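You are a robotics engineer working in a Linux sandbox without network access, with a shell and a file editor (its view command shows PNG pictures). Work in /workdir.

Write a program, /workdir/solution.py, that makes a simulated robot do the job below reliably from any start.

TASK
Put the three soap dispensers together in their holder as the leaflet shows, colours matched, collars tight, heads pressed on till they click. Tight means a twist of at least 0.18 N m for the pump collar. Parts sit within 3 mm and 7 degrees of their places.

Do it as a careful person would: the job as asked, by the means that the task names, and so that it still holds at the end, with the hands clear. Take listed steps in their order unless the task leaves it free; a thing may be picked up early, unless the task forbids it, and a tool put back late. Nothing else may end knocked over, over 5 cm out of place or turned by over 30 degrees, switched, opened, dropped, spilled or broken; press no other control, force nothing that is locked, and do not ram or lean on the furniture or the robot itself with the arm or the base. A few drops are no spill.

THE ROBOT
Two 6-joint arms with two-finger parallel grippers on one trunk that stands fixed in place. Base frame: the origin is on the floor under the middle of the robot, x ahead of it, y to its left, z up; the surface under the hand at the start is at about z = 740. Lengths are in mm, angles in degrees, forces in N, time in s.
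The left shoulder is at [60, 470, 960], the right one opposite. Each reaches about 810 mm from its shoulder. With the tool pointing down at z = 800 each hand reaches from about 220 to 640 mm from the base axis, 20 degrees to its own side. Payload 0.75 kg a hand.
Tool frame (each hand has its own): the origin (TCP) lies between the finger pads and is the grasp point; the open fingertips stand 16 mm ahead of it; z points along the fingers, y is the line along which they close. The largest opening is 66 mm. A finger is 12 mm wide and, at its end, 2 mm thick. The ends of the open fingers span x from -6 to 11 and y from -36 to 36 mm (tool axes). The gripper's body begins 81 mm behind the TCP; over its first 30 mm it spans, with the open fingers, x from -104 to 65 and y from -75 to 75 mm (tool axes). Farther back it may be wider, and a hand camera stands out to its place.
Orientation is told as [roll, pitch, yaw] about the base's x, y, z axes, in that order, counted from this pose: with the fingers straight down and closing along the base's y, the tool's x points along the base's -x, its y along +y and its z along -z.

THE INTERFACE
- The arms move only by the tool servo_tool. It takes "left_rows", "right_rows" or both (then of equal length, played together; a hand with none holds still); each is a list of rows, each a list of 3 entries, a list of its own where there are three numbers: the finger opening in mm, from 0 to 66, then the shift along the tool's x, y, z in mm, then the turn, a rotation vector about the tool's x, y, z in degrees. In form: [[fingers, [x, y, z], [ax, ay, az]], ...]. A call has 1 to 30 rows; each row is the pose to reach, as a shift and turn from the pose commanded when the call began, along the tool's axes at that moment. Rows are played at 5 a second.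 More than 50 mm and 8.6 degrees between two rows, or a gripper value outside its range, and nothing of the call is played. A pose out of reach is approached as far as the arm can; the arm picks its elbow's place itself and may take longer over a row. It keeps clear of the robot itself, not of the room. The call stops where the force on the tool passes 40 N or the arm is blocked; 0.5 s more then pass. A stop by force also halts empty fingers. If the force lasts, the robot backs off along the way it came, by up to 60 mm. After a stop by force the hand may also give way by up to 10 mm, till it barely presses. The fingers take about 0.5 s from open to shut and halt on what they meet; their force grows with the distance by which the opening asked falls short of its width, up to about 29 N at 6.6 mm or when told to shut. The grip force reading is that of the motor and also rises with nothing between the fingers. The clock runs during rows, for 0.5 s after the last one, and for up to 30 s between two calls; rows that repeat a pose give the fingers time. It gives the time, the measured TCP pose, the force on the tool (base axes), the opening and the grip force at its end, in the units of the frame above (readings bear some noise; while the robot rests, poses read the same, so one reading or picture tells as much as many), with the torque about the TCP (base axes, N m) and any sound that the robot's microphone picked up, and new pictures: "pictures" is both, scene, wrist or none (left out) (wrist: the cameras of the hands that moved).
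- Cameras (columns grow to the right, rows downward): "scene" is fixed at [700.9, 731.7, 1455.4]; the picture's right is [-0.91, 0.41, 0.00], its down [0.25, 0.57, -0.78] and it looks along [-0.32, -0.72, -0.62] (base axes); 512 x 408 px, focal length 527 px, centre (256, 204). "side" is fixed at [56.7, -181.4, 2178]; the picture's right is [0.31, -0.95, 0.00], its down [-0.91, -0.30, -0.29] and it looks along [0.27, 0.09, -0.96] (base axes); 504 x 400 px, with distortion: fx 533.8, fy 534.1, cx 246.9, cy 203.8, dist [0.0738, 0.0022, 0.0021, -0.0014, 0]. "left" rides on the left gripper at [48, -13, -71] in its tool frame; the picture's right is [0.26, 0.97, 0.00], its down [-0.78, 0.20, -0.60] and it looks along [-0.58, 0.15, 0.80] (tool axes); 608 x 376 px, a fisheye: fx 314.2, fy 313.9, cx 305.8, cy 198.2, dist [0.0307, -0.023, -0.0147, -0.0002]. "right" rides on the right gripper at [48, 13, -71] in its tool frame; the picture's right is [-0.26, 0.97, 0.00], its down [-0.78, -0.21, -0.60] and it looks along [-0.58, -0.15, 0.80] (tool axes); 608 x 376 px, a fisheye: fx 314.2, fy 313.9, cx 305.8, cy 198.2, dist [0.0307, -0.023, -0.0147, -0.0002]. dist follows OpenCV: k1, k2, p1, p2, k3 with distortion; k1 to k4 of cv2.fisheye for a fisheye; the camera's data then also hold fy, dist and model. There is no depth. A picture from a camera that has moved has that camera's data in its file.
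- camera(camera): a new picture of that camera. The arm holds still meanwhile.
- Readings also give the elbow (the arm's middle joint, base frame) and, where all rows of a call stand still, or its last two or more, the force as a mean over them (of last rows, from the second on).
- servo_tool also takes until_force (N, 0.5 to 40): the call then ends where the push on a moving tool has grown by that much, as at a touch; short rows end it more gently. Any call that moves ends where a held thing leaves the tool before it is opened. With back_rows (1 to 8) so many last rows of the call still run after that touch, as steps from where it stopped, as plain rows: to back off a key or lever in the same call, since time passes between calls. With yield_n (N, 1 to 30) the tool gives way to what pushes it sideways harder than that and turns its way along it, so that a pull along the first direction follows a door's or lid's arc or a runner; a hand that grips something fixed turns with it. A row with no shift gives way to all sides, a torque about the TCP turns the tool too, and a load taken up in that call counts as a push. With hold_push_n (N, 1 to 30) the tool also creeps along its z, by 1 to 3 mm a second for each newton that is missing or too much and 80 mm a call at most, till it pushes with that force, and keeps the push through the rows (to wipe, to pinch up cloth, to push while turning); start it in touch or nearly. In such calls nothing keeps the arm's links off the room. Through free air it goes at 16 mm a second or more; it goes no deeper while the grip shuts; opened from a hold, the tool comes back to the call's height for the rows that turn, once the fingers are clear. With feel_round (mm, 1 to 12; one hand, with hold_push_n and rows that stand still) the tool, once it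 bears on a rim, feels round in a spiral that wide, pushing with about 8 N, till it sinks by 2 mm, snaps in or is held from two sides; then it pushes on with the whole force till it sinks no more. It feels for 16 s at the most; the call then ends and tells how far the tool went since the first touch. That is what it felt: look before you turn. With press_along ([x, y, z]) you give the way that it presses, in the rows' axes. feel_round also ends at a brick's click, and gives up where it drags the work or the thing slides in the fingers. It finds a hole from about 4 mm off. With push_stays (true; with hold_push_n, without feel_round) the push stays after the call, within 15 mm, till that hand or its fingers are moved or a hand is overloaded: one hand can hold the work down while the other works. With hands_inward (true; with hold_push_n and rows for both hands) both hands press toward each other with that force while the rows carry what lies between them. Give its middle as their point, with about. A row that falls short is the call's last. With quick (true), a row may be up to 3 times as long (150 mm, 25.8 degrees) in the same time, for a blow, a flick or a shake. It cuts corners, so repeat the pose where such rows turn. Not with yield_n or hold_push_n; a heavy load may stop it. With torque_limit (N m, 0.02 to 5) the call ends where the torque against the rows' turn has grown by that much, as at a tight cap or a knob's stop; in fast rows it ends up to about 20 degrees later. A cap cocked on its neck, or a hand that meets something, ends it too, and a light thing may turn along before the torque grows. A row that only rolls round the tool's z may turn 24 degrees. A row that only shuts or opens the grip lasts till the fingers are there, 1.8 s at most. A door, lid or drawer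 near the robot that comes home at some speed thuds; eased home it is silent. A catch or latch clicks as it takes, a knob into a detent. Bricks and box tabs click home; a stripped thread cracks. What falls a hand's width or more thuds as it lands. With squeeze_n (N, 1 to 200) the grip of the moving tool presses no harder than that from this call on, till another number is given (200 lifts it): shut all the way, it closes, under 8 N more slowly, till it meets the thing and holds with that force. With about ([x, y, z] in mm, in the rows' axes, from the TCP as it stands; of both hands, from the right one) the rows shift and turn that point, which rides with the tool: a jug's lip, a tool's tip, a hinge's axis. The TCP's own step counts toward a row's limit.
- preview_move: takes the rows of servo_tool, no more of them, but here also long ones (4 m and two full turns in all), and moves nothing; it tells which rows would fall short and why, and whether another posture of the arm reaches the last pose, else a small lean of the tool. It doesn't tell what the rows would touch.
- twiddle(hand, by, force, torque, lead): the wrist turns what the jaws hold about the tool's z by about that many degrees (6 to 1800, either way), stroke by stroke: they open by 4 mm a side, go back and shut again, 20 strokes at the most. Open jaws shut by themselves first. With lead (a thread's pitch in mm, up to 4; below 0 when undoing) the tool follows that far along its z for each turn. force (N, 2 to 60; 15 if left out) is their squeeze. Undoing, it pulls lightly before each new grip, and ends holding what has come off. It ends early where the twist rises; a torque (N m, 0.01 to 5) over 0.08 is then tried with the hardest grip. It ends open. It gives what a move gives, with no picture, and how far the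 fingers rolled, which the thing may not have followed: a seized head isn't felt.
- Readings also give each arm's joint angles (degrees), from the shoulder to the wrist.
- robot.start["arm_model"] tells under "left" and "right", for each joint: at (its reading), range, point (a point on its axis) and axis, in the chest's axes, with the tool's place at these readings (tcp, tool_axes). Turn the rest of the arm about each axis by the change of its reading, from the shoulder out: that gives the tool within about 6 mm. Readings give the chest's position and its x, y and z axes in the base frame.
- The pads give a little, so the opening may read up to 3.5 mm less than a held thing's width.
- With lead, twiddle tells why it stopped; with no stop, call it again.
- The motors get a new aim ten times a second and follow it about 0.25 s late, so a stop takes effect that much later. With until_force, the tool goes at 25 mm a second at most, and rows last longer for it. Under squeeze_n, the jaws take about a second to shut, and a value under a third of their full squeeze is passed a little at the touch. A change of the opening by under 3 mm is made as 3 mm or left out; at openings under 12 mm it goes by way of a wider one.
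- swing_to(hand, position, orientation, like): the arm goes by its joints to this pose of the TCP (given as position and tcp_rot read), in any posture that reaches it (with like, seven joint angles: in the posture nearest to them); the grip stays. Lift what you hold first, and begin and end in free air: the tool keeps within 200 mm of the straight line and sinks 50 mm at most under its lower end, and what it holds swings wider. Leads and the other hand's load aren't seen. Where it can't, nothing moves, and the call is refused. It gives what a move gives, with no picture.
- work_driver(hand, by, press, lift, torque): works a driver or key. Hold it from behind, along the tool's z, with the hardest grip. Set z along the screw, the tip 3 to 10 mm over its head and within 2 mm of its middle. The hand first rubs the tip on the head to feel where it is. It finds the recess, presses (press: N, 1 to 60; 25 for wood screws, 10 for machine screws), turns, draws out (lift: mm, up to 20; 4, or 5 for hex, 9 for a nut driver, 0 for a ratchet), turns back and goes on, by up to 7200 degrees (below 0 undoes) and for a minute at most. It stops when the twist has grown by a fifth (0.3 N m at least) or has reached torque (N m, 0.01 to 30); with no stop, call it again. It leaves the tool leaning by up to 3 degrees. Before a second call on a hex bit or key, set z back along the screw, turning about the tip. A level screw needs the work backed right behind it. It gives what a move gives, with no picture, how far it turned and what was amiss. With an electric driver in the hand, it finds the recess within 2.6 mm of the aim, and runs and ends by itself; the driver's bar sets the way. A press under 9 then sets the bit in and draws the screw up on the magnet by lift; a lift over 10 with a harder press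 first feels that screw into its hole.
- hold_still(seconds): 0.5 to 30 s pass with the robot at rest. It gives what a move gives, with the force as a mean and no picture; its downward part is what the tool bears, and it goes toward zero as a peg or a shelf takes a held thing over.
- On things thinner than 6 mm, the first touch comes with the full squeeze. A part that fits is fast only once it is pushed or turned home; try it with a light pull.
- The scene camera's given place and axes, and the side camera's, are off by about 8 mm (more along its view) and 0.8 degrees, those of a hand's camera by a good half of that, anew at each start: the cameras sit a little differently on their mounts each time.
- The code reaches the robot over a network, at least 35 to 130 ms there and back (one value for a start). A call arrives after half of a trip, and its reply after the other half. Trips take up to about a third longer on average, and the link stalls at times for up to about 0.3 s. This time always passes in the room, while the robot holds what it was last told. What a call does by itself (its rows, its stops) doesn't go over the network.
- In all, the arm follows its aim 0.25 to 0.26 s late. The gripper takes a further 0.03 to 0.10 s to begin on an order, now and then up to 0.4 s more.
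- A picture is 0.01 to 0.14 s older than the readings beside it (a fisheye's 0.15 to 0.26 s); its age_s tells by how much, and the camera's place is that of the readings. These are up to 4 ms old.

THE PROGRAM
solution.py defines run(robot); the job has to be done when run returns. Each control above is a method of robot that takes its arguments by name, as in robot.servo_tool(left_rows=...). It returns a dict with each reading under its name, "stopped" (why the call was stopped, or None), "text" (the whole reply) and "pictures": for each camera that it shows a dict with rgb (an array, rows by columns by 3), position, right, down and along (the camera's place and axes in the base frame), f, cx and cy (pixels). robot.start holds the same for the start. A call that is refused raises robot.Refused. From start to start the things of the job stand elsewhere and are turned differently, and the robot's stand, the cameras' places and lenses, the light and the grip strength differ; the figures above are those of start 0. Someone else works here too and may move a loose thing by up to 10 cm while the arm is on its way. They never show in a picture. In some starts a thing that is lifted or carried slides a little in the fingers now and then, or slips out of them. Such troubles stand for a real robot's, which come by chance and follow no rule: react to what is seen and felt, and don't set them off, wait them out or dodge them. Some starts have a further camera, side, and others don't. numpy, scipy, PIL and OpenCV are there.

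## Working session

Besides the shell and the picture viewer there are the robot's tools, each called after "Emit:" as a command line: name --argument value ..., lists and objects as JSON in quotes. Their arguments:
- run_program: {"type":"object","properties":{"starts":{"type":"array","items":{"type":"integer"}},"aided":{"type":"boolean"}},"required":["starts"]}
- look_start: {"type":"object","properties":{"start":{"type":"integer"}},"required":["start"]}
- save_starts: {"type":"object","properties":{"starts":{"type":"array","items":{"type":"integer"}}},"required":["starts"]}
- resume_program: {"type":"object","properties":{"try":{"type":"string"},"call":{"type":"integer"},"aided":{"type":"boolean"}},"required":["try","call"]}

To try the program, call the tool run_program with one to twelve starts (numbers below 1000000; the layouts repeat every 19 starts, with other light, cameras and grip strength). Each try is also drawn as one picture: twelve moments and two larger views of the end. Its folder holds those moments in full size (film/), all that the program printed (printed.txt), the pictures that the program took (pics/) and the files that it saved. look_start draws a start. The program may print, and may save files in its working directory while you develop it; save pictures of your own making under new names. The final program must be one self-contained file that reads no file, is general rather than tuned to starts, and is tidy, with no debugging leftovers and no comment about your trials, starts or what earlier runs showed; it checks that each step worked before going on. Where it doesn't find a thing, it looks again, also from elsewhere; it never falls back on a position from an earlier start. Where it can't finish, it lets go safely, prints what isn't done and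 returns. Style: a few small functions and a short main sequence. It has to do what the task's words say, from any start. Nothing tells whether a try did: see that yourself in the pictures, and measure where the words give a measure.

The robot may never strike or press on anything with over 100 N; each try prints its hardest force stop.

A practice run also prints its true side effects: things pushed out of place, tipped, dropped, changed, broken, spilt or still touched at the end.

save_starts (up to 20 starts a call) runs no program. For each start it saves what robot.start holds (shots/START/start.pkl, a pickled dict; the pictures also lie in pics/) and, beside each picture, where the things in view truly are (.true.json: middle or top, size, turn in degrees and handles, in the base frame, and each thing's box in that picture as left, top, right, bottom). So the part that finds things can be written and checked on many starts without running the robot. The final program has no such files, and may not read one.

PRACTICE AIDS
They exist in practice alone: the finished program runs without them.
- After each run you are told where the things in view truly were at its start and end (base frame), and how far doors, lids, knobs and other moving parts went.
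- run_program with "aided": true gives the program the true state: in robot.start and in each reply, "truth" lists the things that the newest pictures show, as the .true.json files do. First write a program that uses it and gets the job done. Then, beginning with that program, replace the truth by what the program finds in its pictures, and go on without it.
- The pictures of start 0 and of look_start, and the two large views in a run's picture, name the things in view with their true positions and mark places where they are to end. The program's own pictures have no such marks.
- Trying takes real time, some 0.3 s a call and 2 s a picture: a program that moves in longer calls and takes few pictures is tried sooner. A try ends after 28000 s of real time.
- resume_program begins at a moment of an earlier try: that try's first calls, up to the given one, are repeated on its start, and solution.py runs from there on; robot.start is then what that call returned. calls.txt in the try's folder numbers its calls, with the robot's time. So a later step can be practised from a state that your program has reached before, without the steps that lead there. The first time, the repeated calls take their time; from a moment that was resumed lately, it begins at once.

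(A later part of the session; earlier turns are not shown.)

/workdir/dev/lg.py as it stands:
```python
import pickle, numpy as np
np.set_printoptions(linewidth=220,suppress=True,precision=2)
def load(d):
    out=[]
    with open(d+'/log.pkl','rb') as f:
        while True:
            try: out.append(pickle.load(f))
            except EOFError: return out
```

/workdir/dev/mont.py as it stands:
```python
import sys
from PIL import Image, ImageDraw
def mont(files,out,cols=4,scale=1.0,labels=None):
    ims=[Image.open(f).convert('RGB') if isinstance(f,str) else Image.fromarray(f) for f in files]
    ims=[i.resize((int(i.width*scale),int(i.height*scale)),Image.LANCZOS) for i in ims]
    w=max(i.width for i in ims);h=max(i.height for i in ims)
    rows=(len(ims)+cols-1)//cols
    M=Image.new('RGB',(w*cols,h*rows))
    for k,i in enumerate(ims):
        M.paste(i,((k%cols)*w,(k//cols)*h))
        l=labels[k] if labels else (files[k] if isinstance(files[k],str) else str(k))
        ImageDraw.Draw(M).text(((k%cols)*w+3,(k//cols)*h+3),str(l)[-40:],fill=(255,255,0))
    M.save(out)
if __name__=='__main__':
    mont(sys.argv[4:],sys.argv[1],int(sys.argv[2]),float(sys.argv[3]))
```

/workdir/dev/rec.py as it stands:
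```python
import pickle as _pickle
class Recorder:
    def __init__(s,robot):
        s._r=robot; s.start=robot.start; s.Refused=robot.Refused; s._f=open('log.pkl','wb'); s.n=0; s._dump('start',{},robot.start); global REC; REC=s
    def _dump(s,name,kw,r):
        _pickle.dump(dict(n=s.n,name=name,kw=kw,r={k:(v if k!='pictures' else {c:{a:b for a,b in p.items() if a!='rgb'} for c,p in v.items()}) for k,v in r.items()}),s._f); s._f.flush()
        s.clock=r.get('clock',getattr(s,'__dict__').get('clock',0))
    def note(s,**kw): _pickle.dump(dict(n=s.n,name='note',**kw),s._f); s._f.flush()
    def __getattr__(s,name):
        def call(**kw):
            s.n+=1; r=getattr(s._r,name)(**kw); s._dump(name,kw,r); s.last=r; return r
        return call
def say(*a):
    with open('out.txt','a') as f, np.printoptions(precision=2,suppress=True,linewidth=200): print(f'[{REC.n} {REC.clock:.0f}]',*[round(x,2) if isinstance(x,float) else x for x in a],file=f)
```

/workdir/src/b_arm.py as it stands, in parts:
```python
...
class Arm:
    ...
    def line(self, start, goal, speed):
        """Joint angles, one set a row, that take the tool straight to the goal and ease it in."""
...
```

```bash
cd /workdir && python3 - <<'E'
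import sys; sys.path.insert(0,'dev')
from lg import *
N=[l for l in load('runs/006_start2') if l['name']=='note']
S=[l for l in N if l['tag']=='sweep']
q0=S[0]['qc']
print('cmd',' '.join('%d'%round(100*(l['qc']-q0)[0]) for l in S))
for j in range(6): print('j',j+1,' '.join('%d'%round(100*(l['q']-q0)[j]) for l in S))
for j in (0,1): print('jr',j+1,' '.join('%d'%round(10*(l['qr']-q0)[j]) for l in S))
for t in ('dither','same'):
    D=[l for l in N if l['tag']==t];E=np.array([l['q']-l['qc'] for l in D]);print(t,E.mean(0),E.std(0),np.array([(l['T']-l['C'])[:3,3] for l in D]).std(0))
for l in N:
    if l['tag'][0] in 'jz': print(l['tag'],(l['qc']-l['q']).round(1),(l['C']-l['T'])[:3,3].round(1),l['T'][:3,3],l['F'],l['M'],l['stopped'] or '')
E
```

```text
cmd 0 7 14 21 28 35 42 49 56 63 70 77 84 91 98 105 112 119 126 133 140 147 154 161 168 175 182 189 196 203 210 217 224 231 238 245 250 243 236 229 222 215 208 201 194 187 180 173 166 159 152 145 138 131 124 117 110 103 96 89 82 75 68 61 54 47 40 33 26 19 12 5 -2 -9 -16 -23 -30 -37 -44 -51 -58 -65 -72 -79 -86 -93
j 1 15 17 17 17 14 17 18 39 38 39 38 50 66 66 69 83 84 98 108 105 118 131 131 131 141 150 157 164 172 177 181 188 197 208 217 216 230 230 230 230 234 232 231 227 221 219 201 203 192 177 172 163 161 159 152 145 137 123 115 113 113 113 99 86 74 69 65 54 46 39 34 29 17 6 0 -8 -11 -18 -14 -22 -30 -38 -46 -65 -65 -66
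j 2 -28 -28 -28 -23 -25 -29 -35 -29 -31 -34 -33 -26 -28 -28 -29 -22 -24 -24 -27 -27 -31 -58 -61 -62 -63 -85 -87 -103 -107 -104 -110 -111 -112 -127 -137 -148 -152 -157 -154 -154 -154 -160 -159 -159 -154 -160 -155 -155 -155 -159 -160 -157 -155 -160 -161 -148 -150 -128 -110 -107 -105 -105 -105 -90 -76 -62 -60 -29 -34 -31 -22 -22 -26 -17 -14 8 14 19 42 39 53 65 65 61 66 68
j 3 20 11 10 2 6 13 19 17 20 25 23 33 65 65 67 54 82 81 105 107 109 140 145 145 146 156 162 170 168 170 179 181 173 183 204 219 207 217 212 212 195 207 205 205 190 189 170 165 167 165 159 151 149 137 140 122 139 102 96 82 80 80 76 80 59 41 36 -10 0 -5 -18 -18 -6 -24 -13 -29 -35 -42 -75 -74 -89 -103 -108 -97 -106 -109
j 4 42 41 41 41 48 41 41 42 80 80 80 82 83 83 115 115 116 116 133 148 149 149 173 173 173 173 196 203 203 224 233 233 233 234 234 264 264 264 265 265 257 261 260 260 260 206 213 204 204 203 201 200 145 152 152 152 152 151 151 103 103 103 103 103 103 103 59 58 65 65 57 19 19 26 19 19 19 -18 -26 -26 -25 -20 -20 -19 -64 -64
j 5 31 26 26 30 20 39 39 50 68 80 81 93 91 91 131 137 125 127 133 144 145 142 159 161 161 172 174 174 181 244 248 247 255 260 248 243 258 253 269 269 279 224 225 225 235 225 232 231 229 221 214 205 159 168 167 171 157 158 160 102 103 103 107 88 94 98 104 104 92 80 77 56 34 22 15 23 23 19 22 9 24 -38 -47 -55 -78 -77
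j 6 -35 -13 -3 7 12 17 28 49 47 48 47 39 54 64 67 61 72 86 91 93 95 109 111 111 112 121 131 137 144 183 194 201 210 221 230 221 234 234 235 235 241 238 228 223 218 220 202 195 184 180 166 157 151 147 140 133 125 111 103 105 105 105 101 88 76 71 59 49 29 22 19 15 -7 -20 -24 -31 -35 -40 -35 -42 -50 -60 -68 -87 -93 -94
jr 1 1 1 1 1 1 1 2 4 4 4 4 5 6 6 7 8 8 9 11 11 12 13 13 13 14 15 15 16 17 17 18 19 20 21 22 22 23 23 23 23 23 23 23 22 22 22 20 20 19 18 17 16 16 16 15 14 14 12 11 11 11 11 10 8 7 7 6 5 5 4 3 2 1 1 0 -1 -1 -2 -2 -3 -3 -4 -5 -7 -7 -7
jr 2 -2 -2 -2 -2 -2 -2 -2 -2 -2 -2 -2 -2 -2 -2 -2 -2 -2 -2 -2 -2 -2 -5 -5 -5 -5 -8 -8 -9 -10 -10 -10 -10 -10 -12 -14 -14 -15 -15 -15 -15 -15 -15 -15 -15 -15 -15 -15 -15 -15 -15 -15 -15 -15 -15 -15 -15 -14 -12 -10 -10 -10 -10 -10 -8 -7 -5 -5 -3 -3 -3 -1 -1 -1 -1 0 2 2 3 5 5 6 7 7 7 7 7
dither [-0.02  0.52 -0.26  0.25  0.16 -0.07] [0.05 0.08 0.13 0.07 0.15 0.11] [0.46 0.64 1.04]
same [-0.02  0.43 -0.47  0.29  0.21  0.05] [0. 0. 0. 0. 0. 0.] [0. 0. 0.]
j1 [ 0.6 -1.2  0.7 -0.3 -0.5  0.2] [-2.3  3.7  7.4] [ 424.4 -109.3  770.9] [3.6 2.6 0.9] [ 0.21 -0.01 -0.04] 
j1 [ 1.  -1.2  0.7 -0.3 -0.5  0.2] [-4.8  6.2  7.4] [ 424.4 -109.3  770.9] [4.5 0.5 0.9] [ 0.27  0.08 -0.1 ] 
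j1 [ 1.4 -1.2  0.7 -0.3 -0.5  0.2] [-7.4  8.7  7.5] [ 424.4 -109.3  770.8] [ 3.9 -0.4 -0.8] [ 0.32  0.08 -0.21] 
j1 [ 1.7 -1.2  0.7 -0.1 -0.4 -0. ] [-10.   11.2   7.4] [ 424.4 -109.3  770.9] [ 3.7 -1.9 -1.1] [0.48 0.17 0.  ] 
j1 [ 0.9 -1.2  0.7 -0.1 -0.4 -0. ] [-4.8  6.1  7.4] [ 424.4 -109.2  770.9] [3.5 0.5 0.3] [ 0.34 -0.02 -0.08] 
j1 [ 0.1 -1.2  0.7 -0.1 -0.4 -0. ] [0.2 1.2 7.4] [ 424.4 -109.3  770.9] [-1.6 -0.8 -0.2] [ 0.38 -0.19 -0.08] 
j1 [-0.7 -1.2  0.7 -0.1 -0.4 -0. ] [ 5.3 -4.   7.4] [ 424.4 -109.3  770.9] [-0.9  0.5 -0.3] [ 0.2  -0.26 -0.01] 
j1 [-1.3 -1.2  0.8 -0.3 -0.7  0.2] [ 9.6 -7.6  7.2] [ 425.  -110.9  771.1] [-1.2  1.1 -1.1] [ 0.09 -0.2   0.17] 
j1 [ 0.3 -1.1  0.6 -0.2 -0.5  0.2] [-0.5  2.8  7.3] [ 425.1 -110.9  771. ] [6.2 4.9 0.6] [-0.27  0.33 -0.23] 
j4 [ 0.3 -1.1  0.6  0.5 -0.5  0.2] [-1.9  4.2  7.2] [ 425.1 -110.9  771. ] [5.8 3.3 0.5] [-0.42  0.09  0.09] 
j4 [ 0.3 -1.1  0.6  1.2 -0.5  0.1] [-3.4  5.6  7.2] [ 425.1 -110.8  771. ] [7.2 2.9 0.6] [-0.51 -0.05  0.29] 
j4 [ 0.6 -1.1  0.6  1.1 -0.6  0.6] [-4.8  7.2  7.3] [ 425.1 -111.   771. ] [6.4 3.4 0.4] [-0.75 -0.08  0.32] 
j4 [ 0.7 -1.2  0.8  1.6 -0.7  0.6] [-6.4  8.7  7.3] [ 425.2 -111.   771. ] [8.5 2.3 0.1] [-0.6  -0.19  0.62] 
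j4 [ 0.7 -1.1  0.7  0.1 -0.6  0.7] [-3.5  5.8  7.2] [ 425.2 -111.   771. ] [6.6 2.4 0.3] [-0.35  0.19  0.12] 
j4 [ 0.4 -1.2  0.7 -0.5 -0.6  0. ] [-0.5  2.8  7.3] [ 425.1 -110.9  771. ] [4.5 3.8 0.6] [ 0.26  0.2  -0.24] 
j4 [ 0.1 -1.1  0.5 -1.1 -0.4 -0.3] [ 2.6 -0.2  7.4] [ 425.  -110.8  771. ] [2.8 3.8 0.8] [ 0.43  0.23 -0.44] 
j4 [-0.1 -1.1  0.6 -1.5 -0.2 -0.4] [ 4.7 -3.2  7.5] [ 425.9 -110.6  771.1] [0.9 4.7 0.3] [ 0.37  0.23 -0.51] 
j4 [ 0.2 -1.1  0.5  0.4 -0.2  0.2] [-1.3  2.7  7.3] [ 425.9 -110.8  771. ] [ 0.  -0.5 -0.7] [-0.41 -0.32 -0.1 ] 
j5 [ 0.2 -1.1  0.6  0.1 -0.1  0.2] [-1.5  2.   7.1] [ 425.2 -111.1  771.1] [-0.6  0.1 -3.8] [ 0.   -0.37 -0.18] 
j5 [ 0.3 -1.1  0.5 -0.   0.2  0.2] [-2.1  1.1  7.1] [ 424.8 -111.2  771.1] [ 4.4  2.3 -1.9] [ 0.13 -0.19 -0.08] 
j5 [ 0.2 -1.1  0.5 -0.   0.7  0.2] [-3.   0.1  7.2] [ 424.7 -111.2  771. ] [6.6 5.  0.2] [0.28 0.02 0.06] 
j5 [ 0.2 -1.1  0.6 -0.1  0.5 -0.3] [-2.4 -0.2  7.4] [ 423.2 -111.9  770.8] [ 3.4  3.4 -2.5] [ 0.48 -0.3  -0.14] 
j5 [ 0.2 -1.1  0.5 -0.1 -0.2 -0.3] [-0.3  1.9  7.4] [ 423.  -112.   770.8] [ 0.7 -0.3 -1.3] [ 0.08 -0.1  -0.19] 
j5 [ 0.2 -1.1  0.5 -0.1 -1.  -0.3] [1.5 3.9 7.5] [ 423.1 -112.   770.8] [ 1.4  0.3 -0.2] [-0.14  0.22 -0.22] 
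j5 [ 0.2 -1.1  0.6 -0.1 -1.8 -0.3] [3.4 5.9 7.5] [ 423.2 -112.   770.8] [-3.  -4.   0.1] [-0.02  0.14 -0.07] 
j5 [ 0.2 -1.1  0.5  0.2 -1.7 -0.2] [2.9 6.1 7.9] [ 425.6 -110.2  770.6] [-0.6 -1.6  0.3] [-0.42  0.44  0.04] 
j5 [ 0.2 -1.1  0.4  0.  -0.  -0. ] [-0.9  2.2  7.6] [ 425.5 -110.3  770.7] [0.1 0.  0.4] [-0.18 -0.33 -0.2 ] 
j6 [ 0.2 -1.1  0.4  0.  -0.   0.6] [-0.9  2.2  7.6] [ 425.5 -110.3  770.7] [-0.3  0.6  0.5] [ 0.21 -0.06  0.11] 
j6 [ 0.2 -1.1  0.4  0.  -0.   1.2] [-0.9  2.2  7.6] [ 425.5 -110.3  770.7] [ 1.1 -1.3  0.5] [ 0.13 -0.3   0.41] 
j6 [ 0.1 -1.   0.4 -0.2 -0.4  0.8] [0.9 1.8 7.1] [ 423.7 -109.9  771.2] [-1.9 -2.  -0.7] [ 0.17 -0.37  0.28] 
j6 [ 0.1 -1.   0.5 -0.1 -0.5  1.3] [1.  1.8 7.1] [ 423.6 -109.9  771.2] [2.1 1.1 0.5] [0.32 0.16 0.44] 
j6 [ 0.1 -1.   0.4  0.  -0.4 -0. ] [1.  1.8 7.1] [ 423.6 -109.9  771.2] [ 2.2  0.2 -1.6] [0.14 0.09 0.06] 
j6 [ 0.1 -1.   0.4  0.  -0.4 -1.2] [1.  1.8 7.1] [ 423.6 -109.9  771.2] [ 2.1  1.5 -0.3] [-0.02  0.05 -0.38] 
j6 [ 0.1 -1.   0.5 -0.2 -0.4 -1.6] [0.8 1.7 7.1] [ 423.8 -109.8  771.2] [ 2.2  3.4 -1.2] [-0.27  0.   -0.75] 
j6 [ 0.2 -1.   0.5 -0.3 -0.5 -0.9] [0.6 2.2 7. ] [ 424.  -110.3  771.3] [-2.3 -1.6  0.8] [ 0.06 -0.14 -0.45] 
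j6 [ 0.2 -1.   0.5 -0.3 -0.5  1.1] [0.5 2.2 7. ] [ 424.1 -110.3  771.3] [2.3 1.6 0.4] [0.17 0.11 0.39] 
z [ 0.2 -0.8  0.4 -0.2 -0.6  1. ] [0.5 2.2 5. ] [ 424.1 -110.3  771.3] [ 0.9  0.2 -0.7] [0.05 0.19 0.35] 
z [ 0.2 -0.6  0.5 -0.2 -0.8  0.9] [0.5 2.2 3. ] [ 424.1 -110.3  771.3] [ 0.7 -0.6 -0.5] [-0.05  0.25  0.3 ] 
z [ 0.2 -0.4  0.5 -0.2 -1.1  0.9] [0.4 2.2 1.1] [ 424.2 -110.3  771.2] [ 0.2 -1.3  1.4] [-0.07  0.28  0.29] 
z [ 0.2 -0.1  0.5 -0.2 -1.3  0.9] [ 0.4  2.2 -0.9] [ 424.2 -110.3  771.2] [-1.1 -2.   4.2] [-0.17  0.32  0.27] 
z [ 0.2  0.1  0.5 -0.2 -1.5  0.9] [ 0.4  2.1 -2.9] [ 424.2 -110.2  771.2] [-3.  -3.7  6.5] [-0.22  0.36  0.31] 
z [ 0.2  0.2  0.7 -0.2 -1.8  0.9] [ 0.1  2.  -4.7] [ 424.5 -110.1  771. ] [-3.3 -4.   9.9] [-0.19  0.33  0.31] 
z [ 0.2  0.5  0.6 -0.1 -1.9  0.8] [ 0.1  2.  -6.6] [ 424.5 -110.1  770.9] [-5.  -5.7 11.5] [-0.29  0.47  0.3 ] 
z [ 0.2  0.7  0.6 -0.1 -2.2  0.8] [ 0.   2.  -8.6] [ 424.6 -110.1  770.9] [-5.9 -6.8 14.5] [-0.36  0.45  0.26] 
z [ 0.2  0.9  0.6 -0.1 -2.4  0.8] [  0.    2.  -10.6] [ 424.6 -110.1  770.9] [-7.3 -7.6 15.6] [-0.41  0.5   0.25] 
z [ 0.2  1.1  0.6 -0.1 -2.6  0.8] [  0.    2.  -12.6] [ 424.6 -110.1  770.9] [-8.5 -8.1 17.6] [-0.46  0.52  0.22] 
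z [ 0.2  0.7  0.6 -0.1 -2.2  0.7] [ 0.   2.  -8.6] [ 424.6 -110.1  770.9] [-6.8 -8.7 16.9] [-0.21  0.27  0.24] 
z [ 0.2  0.2  0.6 -0.1 -1.7  0.7] [ 0.   2.  -4.6] [ 424.6 -110.1  770.9] [-2.9 -2.9 11.8] [-0.29  0.35  0.26] 
z [ 0.2 -0.2  0.6 -0.1 -1.2  0.7] [ 0.1  2.  -0.7] [ 424.5 -110.1  771. ] [-0.5 -1.5  7.9] [-0.1   0.07  0.26] 
z [ 0.2 -0.6  0.5 -0.1 -0.8  0.7] [0.1 2.  3.3] [ 424.5 -110.1  771. ] [ 0.  -0.7  4.2] [ 0.21 -0.05  0.23] 
z [ 0.2 -1.   0.4 -0.1 -0.3  0.6] [0.2 2.1 7.3] [ 424.4 -110.2  771. ] [ 2.1  1.1 -0.6] [ 0.26 -0.08  0.25] 
z [ 0.1 -1.5  0.4  0.   0.1  0.6] [ 0.3  2.1 11.2] [ 424.3 -110.2  771.1] [ 3.2  3.3 -4.4] [ 0.29 -0.17  0.17] 
z [ 0.2 -1.8  0.3 -0.2  0.5  0.5] [ 1.   2.4 15.1] [ 423.6 -110.5  771.2] [ 6.6  6.9 -8.7] [ 0.26 -0.24  0.06] 
z [ 0.1 -2.3  0.2 -0.2  0.7  0.1] [ 2.1  2.9 19.4] [ 422.5 -111.   770.9] [  7.5   8.2 -12.6] [ 0.31 -0.38 -0.1 ] 
z [ 0.1 -2.6  0.1 -0.1  0.4 -0. ] [ 3.7  4.3 22.3] [ 420.9 -112.4  772. ] [  5.7   5.2 -12.2] [ 0.25 -0.38 -0.19] 
z [ 0.1 -0.9  0.2 -0.1 -0.9  0.3] [2.7 4.1 7.3] [ 421.9 -112.2  771. ] [-0.6 -0.9 -0.2] [-0.1   0.15  0.01] 
```

```bash
cd /workdir
python3 - <<'E'
import sys; sys.path.insert(0,'dev')
import pickle,json,numpy as np,cv2
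from mont import mont
np.set_printoptions(precision=2,suppress=True,linewidth=200)
H=np.zeros((500,500))
for s in range(20):
    d=pickle.load(open(f'shots/{s}/start.pkl','rb'));row=[]
    for c in ('left','right'):
        im=cv2.GaussianBlur(d['pictures'][c]['rgb'].astype(np.float32),(0,0),.8);L=np.log(im+8);a=L[...,0]-L[...,1];b=L[...,1]-L[...,2];m=im.max(2)>45
        H+=np.histogram2d(b[m],a[m],500,[[-1.1,1.9],[-1.5,1.5]])[0]
        t=m&(a>.25)&(abs(b)<.25);w=(im.min(2)>100)&(abs(a)<.2)&(abs(b)<.25)
        row+=[np.median(im[t],0).round(),np.array([np.median(a[t]),np.median(b[t])]),np.array([np.median(a[w]),np.median(b[w])])]
    print(s,*row,d['pictures']['left']['rgb'].shape,d['pictures']['left']['f'],d['pictures']['left']['cy'])
im=cv2.applyColorMap((np.log1p(H)/np.log1p(H.max())*255).astype(np.uint8),cv2.COLORMAP_TURBO)[...,::-1].copy()
for v in np.arange(-1,1.6,.5):
    cv2.line(im,(int((v+1.5)/3*500),0),(int((v+1.5)/3*500),499),(255,255,255) if v==0 else (110,110,110));cv2.line(im,(0,int((v+1.1)/3*500)),(499,int((v+1.1)/3*500)),(255,255,255) if v==0 else (110,110,110))
L=pickle.load(open('runs/003_start2/log.pkl','rb'))
f=[l['r']['pictures']['left']['rgb'] for l in L if l['tag']=='fing' and l['side']=='left']
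g=lambda x:cv2.resize((255*(x/255.)**.5).astype(np.uint8),None,fx=1.3,fy=1.3)
mont([im,g(f[0]),g(f[1]),g(f[3])],'v/a.png',2)
E
```

```text
0 [102.  60.  53.] [0.47 0.1 ] [0.08 0.09] [94. 56. 50.] [0.46 0.1 ] [0.05 0.09] (376, 608, 3) 314.2 198.2
1 [98. 62. 57.] [0.41 0.06] [-0.    0.05] [85. 52. 46.] [0.43 0.09] [0.03 0.08] (376, 608, 3) 314.2 198.2
2 [96. 62. 62.] [0.39 0.  ] [-0.02 -0.  ] [86. 55. 55.] [0.39 0.  ] [-0.01 -0.  ] (376, 608, 3) 314.2 198.2
3 [95. 64. 66.] [ 0.35 -0.02] [-0.05 -0.03] [85. 54. 52.] [0.39 0.03] [-0.01  0.01] (376, 608, 3) 314.2 198.2
4 [78. 49. 48.] [0.4  0.01] [-0.01  0.01] [96. 62. 60.] [0.4  0.02] [0.   0.01] (376, 608, 3) 314.2 198.2
5 [111.  61.  55.] [0.52 0.09] [0.12 0.07] [89. 55. 52.] [0.43 0.04] [0.02 0.03] (376, 608, 3) 314.2 198.2
6 [98. 58. 51.] [0.46 0.12] [0.06 0.1 ] [81. 47. 40.] [0.48 0.13] [0.07 0.12] (376, 608, 3) 314.2 198.2
7 [118.  74.  69.] [0.41 0.06] [0.01 0.05] [105.  64.  60.] [0.43 0.07] [0.03 0.06] (376, 608, 3) 314.2 198.2
8 [90. 59. 59.] [ 0.38 -0.  ] [-0. -0.] [76. 48. 47.] [0.39 0.02] [-0.04  0.01] (376, 608, 3) 314.2 198.2
9 [86. 56. 53.] [0.39 0.03] [-0.03  0.03] [100.  62.  58.] [0.42 0.06] [0.03 0.06] (376, 608, 3) 314.2 198.2
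10 [85. 58. 60.] [ 0.33 -0.03] [-0.06 -0.03] [88. 59. 58.] [0.36 0.01] [-0.04  0.  ] (376, 608, 3) 314.2 198.2
11 [102.  64.  59.] [0.42 0.07] [0.03 0.06] [96. 57. 53.] [0.46 0.07] [0.06 0.06] (376, 608, 3) 314.2 198.2
12 [110.  64.  56.] [0.49 0.12] [0.09 0.1 ] [88. 54. 49.] [0.43 0.09] [0.02 0.07] (376, 608, 3) 314.2 198.2
13 [101.  65.  65.] [ 0.39 -0.  ] [-0.01 -0.01] [78. 48. 46.] [0.41 0.03] [0.01 0.02] (376, 608, 3) 314.2 198.2
14 [102.  64.  58.] [0.42 0.09] [0.01 0.07] [78. 48. 43.] [0.43 0.09] [0.03 0.07] (376, 608, 3) 314.2 198.2
15 [82. 52. 47.] [0.4  0.08] [-0.01  0.06] [82. 48. 42.] [0.48 0.12] [0.07 0.09] (376, 608, 3) 314.2 198.2
16 [106.  62.  55.] [0.48 0.1 ] [0.08 0.08] [78. 48. 44.] [0.42 0.07] [0.02 0.05] (376, 608, 3) 314.2 198.2
17 [63. 38. 34.] [0.43 0.08] [0.02 0.06] [68. 41. 38.] [0.44 0.05] [0.02 0.04] (376, 608, 3) 314.2 198.2
18 [99. 60. 55.] [0.44 0.07] [0.03 0.06] [98. 59. 53.] [0.46 0.08] [0.05 0.07] (376, 608, 3) 314.2 198.2
19 [78. 52. 48.] [0.34 0.06] [-0.06  0.04] [97. 59. 51.] [0.44 0.12] [0.04 0.11] (376, 608, 3) 314.2 198.2
```

View /workdir/v/a.png

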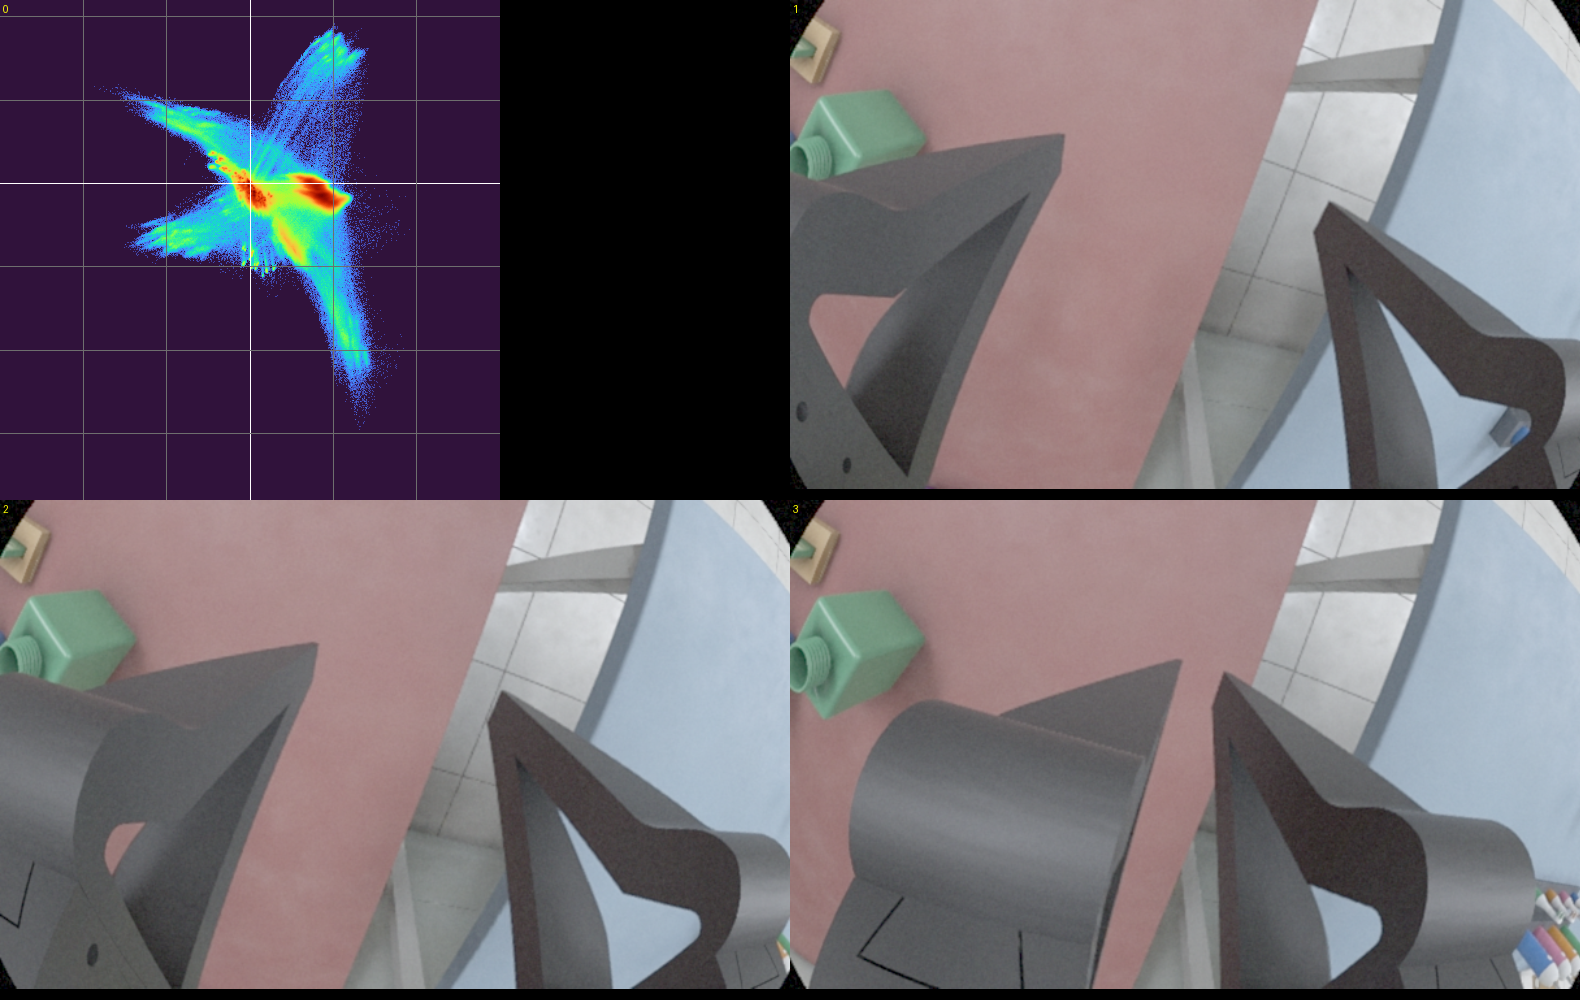

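```bash
cd /workdir && ls && cat src/a_geom.py src/b_arm.py
```

```text
dev
pics
runs
shots
solution.py
src
start0
v
"""Put three soap dispensers together in their holder.

The arms calibrate themselves against the holder, find every part by fitting its shape to the
hand cameras' pictures, and follow the leaflet: bottles, inserts, collars, heads, name plates.
Lengths are in mm, angles in degrees, poses are 4 x 4 matrices in the base frame.
"""
import itertools

import cv2
import numpy as np
from numpy.linalg import inv, norm
from scipy import ndimage
from scipy.optimize import least_squares
from scipy.spatial import ConvexHull
from scipy.spatial.transform import Rotation

TABLE_Z = 740.0


class Trouble(Exception):
    """A step did not work."""


# ---------------------------------------------------------------- geometry

def shift(x=0.0, y=0.0, z=0.0):
    pose = np.eye(4)
    pose[:3, 3] = x, y, z
    return pose


def turn(axis, degrees):
    """The turn about 'x', 'y' or 'z', for one angle or an array of them."""
    angle = np.radians(degrees)
    i, j = {"x": (1, 2), "y": (2, 0), "z": (0, 1)}[axis]
    pose = np.tile(np.eye(4), np.shape(angle) + (1, 1))
    pose[..., i, i] = pose[..., j, j] = np.cos(angle)
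    pose[..., j, i], pose[..., i, j] = np.sin(angle), -np.sin(angle)
    return pose


def from_twist(numbers):
    pose = shift(*numbers[:3])
    pose[:3, :3] = cv2.Rodrigues(np.radians(numbers[3:]))[0]
    return pose


def twist(pose):
    """Shift and rotation vector of a pose."""
    rotation = Rotation.from_matrix(pose[..., :3, :3]).as_rotvec(degrees=True)
    return np.concatenate([pose[..., :3, 3], rotation], -1)


def place(pose, points):
    return np.asarray(points) @ pose[:3, :3].T + pose[:3, 3]


def unit(vectors):
    return vectors / (norm(vectors, axis=-1, keepdims=True) + 1e-12)


def wrap(degrees, period=360.0):
    return (degrees + period / 2) % period - period / 2


def heading(vector):
    return np.degrees(np.arctan2(vector[..., 1], vector[..., 0]))


def lean(pose):
    """Angle between a pose's z and the vertical line."""
    return np.degrees(np.arccos(np.minimum(abs(pose[..., 2, 2]), 1)))


def raised(pose, height):
    return shift(z=height) @ pose


# ---------------------------------------------------------------- arms

JOINT_AXES = "zyyzyz"
LINKS = np.array([[0, 0, 0], [59.55, 0, 300], [0, 0, 300], [0, 0, 0], [0, 0, 0], [0, 0, 199.8]])
JOINT_RANGE = np.array([[-120, -35, 29, -80, 18, -168], [120, 67, 155, 80, 121, 168]])
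STIFFNESS = np.array([43, 265, 227, 10.4, 37.1, 10.4]) * 1000 * np.pi / 180  # N mm per degree
FRICTION_LAG = np.array([[-0.2, -0.8, -0.55, -0.1, -0.2, -0.2], [0.2, 0.35, 0.4, 0.1, 0.1, 0.2]])
DOWN = turn("y", 180)
OPEN = 66.0


def link_frames(shoulder, joints):
    frame, frames = shift(*shoulder), []
    for k, axis in enumerate(JOINT_AXES):
        frame = frame @ turn(axis, joints[..., k]) @ shift(*LINKS[k])
        frames.append(frame)
    return frames


def solve_joints(shoulder, pose):
    """Joint angles for one tool pose or many, elbow up; NaN where it is out of reach."""
    wrist = pose[..., :3, 3] - LINKS[5, 2] * pose[..., :3, 2] - shoulder
    span, upper, fore = norm(wrist, axis=-1), norm(LINKS[1]), LINKS[2, 2]
    crank = np.arctan2(LINKS[1, 0], LINKS[1, 2])
    with np.errstate(invalid="ignore"):
        elbow = np.arccos((span ** 2 - upper ** 2 - fore ** 2) / (2 * upper * fore)) + crank
        rise = np.arccos((span ** 2 + upper ** 2 - fore ** 2) / (2 * upper * span)) + crank
    lift = np.arccos(wrist[..., 2] / span) - rise
    forearm = turn("z", heading(wrist)) @ turn("y", np.degrees(lift + elbow))
    hand = np.swapaxes(forearm, -1, -2) @ pose
    bend = np.arccos(np.clip(hand[..., 2, 2], -1, 1))
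    roll = np.arctan2(hand[..., 2, 1], -hand[..., 2, 0])
    return np.stack([heading(wrist), np.degrees(lift), np.degrees(elbow),
                     heading(hand[..., :, 2]), np.degrees(bend), np.degrees(roll)], -1)


def in_range(joints):
    return ((joints > JOINT_RANGE[0]) & (joints < JOINT_RANGE[1])).all(-1)


class Arm:
    """One arm, moved in true poses: joint offsets, friction and softness are allowed for."""

    def __init__(self, robot, side):
        self.robot, self.side = robot, side
        start = robot.start
        self.shoulder = np.add(start["chest position"], start["arm_model"][side]["point"][1])
        self.offsets = np.zeros(6)
        self.lag = FRICTION_LAG.copy()
        self.way = np.zeros(6, int)
        self.opening = OPEN
        self.sounds = []
        self.read(start)
        self.commanded = self.reading
        self.eye = self.nominal_eye = inv(self.reading) @ camera_pose(start["pictures"][side])

    def forward(self, joints):
        return link_frames(self.shoulder, joints)[-1]

    def solve(self, pose):
        return solve_joints(self.shoulder, pose)

    @property
    def joints(self):
        return self.motors + self.offsets

    @property
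    def pose(self):
        return self.forward(self.joints)

    def read(self, reply):
        roll, pitch, yaw = reply[f"{self.side}_tcp_rot"]
        self.reading = (shift(*reply[f"{self.side}_position"])
                        @ turn("z", yaw) @ turn("y", pitch) @ turn("x", roll) @ DOWN)
        self.motors = self.solve(self.reading)
        self.width = reply[f"{self.side}_gripper_width"]
        self.force = np.array(reply[f"{self.side}_wrist_force"])
        self.torque = np.array(reply[f"{self.side}_torque"])
        self.sounds += [str(value) for key, value in reply.items() if "sound" in key]
        return reply

    def give(self, joints, force):
        """How far beyond these angles the motors must aim for the tool to push with a force."""
        frames = link_frames(self.shoulder, joints)
        pivots = [shift(*self.shoulder)] + frames[:-1]
        torques = [pivot[:3, "xyz".index(axis)] @ np.cross((frames[-1] - pivot)[:3, 3], force)
                   for pivot, axis in zip(pivots, JOINT_AXES)]
        return np.array(torques) / STIFFNESS

    def play(self, path, push=0.0, learn=False, **options):
        """Follow joint angles row by row, pushing down with so many newtons (one value, or one a row)."""
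        aims, before = [], self.joints
        for joints, newtons in zip(path, np.broadcast_to(push, len(path))):
            moving = abs(joints - before) > 0.03
            self.way = np.where(moving, joints > before, self.way)
            before = np.where(moving, joints, before)
            aims.append(joints - self.offsets + self.lag[self.way, range(6)]
                        + self.give(joints, [0, 0, -newtons]))
        for first in range(0, len(aims), 30):
            poses = self.forward(np.array(aims[first:first + 30]))
            rows = [[self.opening, row[:3], row[3:]] for row in twist(inv(self.commanded) @ poses).tolist()]
            reply = self.read(self.robot.servo_tool(**{f"{self.side}_rows": rows}, **options))
            self.commanded = poses[-1]
            if reply["stopped"] or "out of reach" in reply["text"]:
                self.commanded = self.reading
                raise Trouble(f"the {self.side} arm stopped: {reply['stopped'] or 'out of reach'}")
        if learn:
            self.lag[self.way, range(6)] = np.clip(aims[-1] - self.motors, -2, 2)
        return reply

    def line(self, start, goal, speed):
        """Joint angles, one set a row, that take the tool straight to the goal and ease it in."""
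        first, last = self.solve(start), self.solve(goal)
        if np.isnan(last).any():
            raise Trouble(f"out of the {self.side} arm's reach")
        along = self.forward(np.linspace(first, last, 9))
        swing = norm(twist(inv(along[:-1]) @ along[1:])[:, 3:], axis=1).max() * 8
        count = int(np.ceil(1.5 * max(norm((goal - start)[:3, 3]) / (speed / 5), swing / 7, 0.5)))
        share = np.arange(1, count + 1)[:, None] / count
        share = share ** 2 * (3 - 2 * share)
        poses = self.forward(first + share * (last - first))
        poses[:, :3, 3] = start[:3, 3] + share * (goal - start)[:3, 3]
        path = self.solve(poses)
        return np.where(in_range(path)[:, None], path, first + share * (last - first))

    def move(self, goal, speed=200.0, within=None):
        """Go straight to a pose in free air, and correct until the tool is within so many mm of it."""
        self.play(self.line(self.pose, goal, speed), learn=within is not None)
        for _ in range(5 if within else 0):
            if norm((goal - self.pose)[:3, 3] * [1, 1, 0.5]) < within:
                break
            self.play([self.solve(goal)], learn=True)

    def fingers(self, opening, **options):
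        self.opening = float(opening)
        rows = [[self.opening, [0, 0, 0], [0, 0, 0]]] * 3
        return self.read(self.robot.servo_tool(**{f"{self.side}_rows": rows}, **options))


def camera_pose(picture):
    pose = shift(*picture["position"])
    axes = np.column_stack([picture["right"], picture["down"], picture["along"]])
    pose[:3, :3] = Rotation.from_matrix(axes).as_matrix()
    return pose
```

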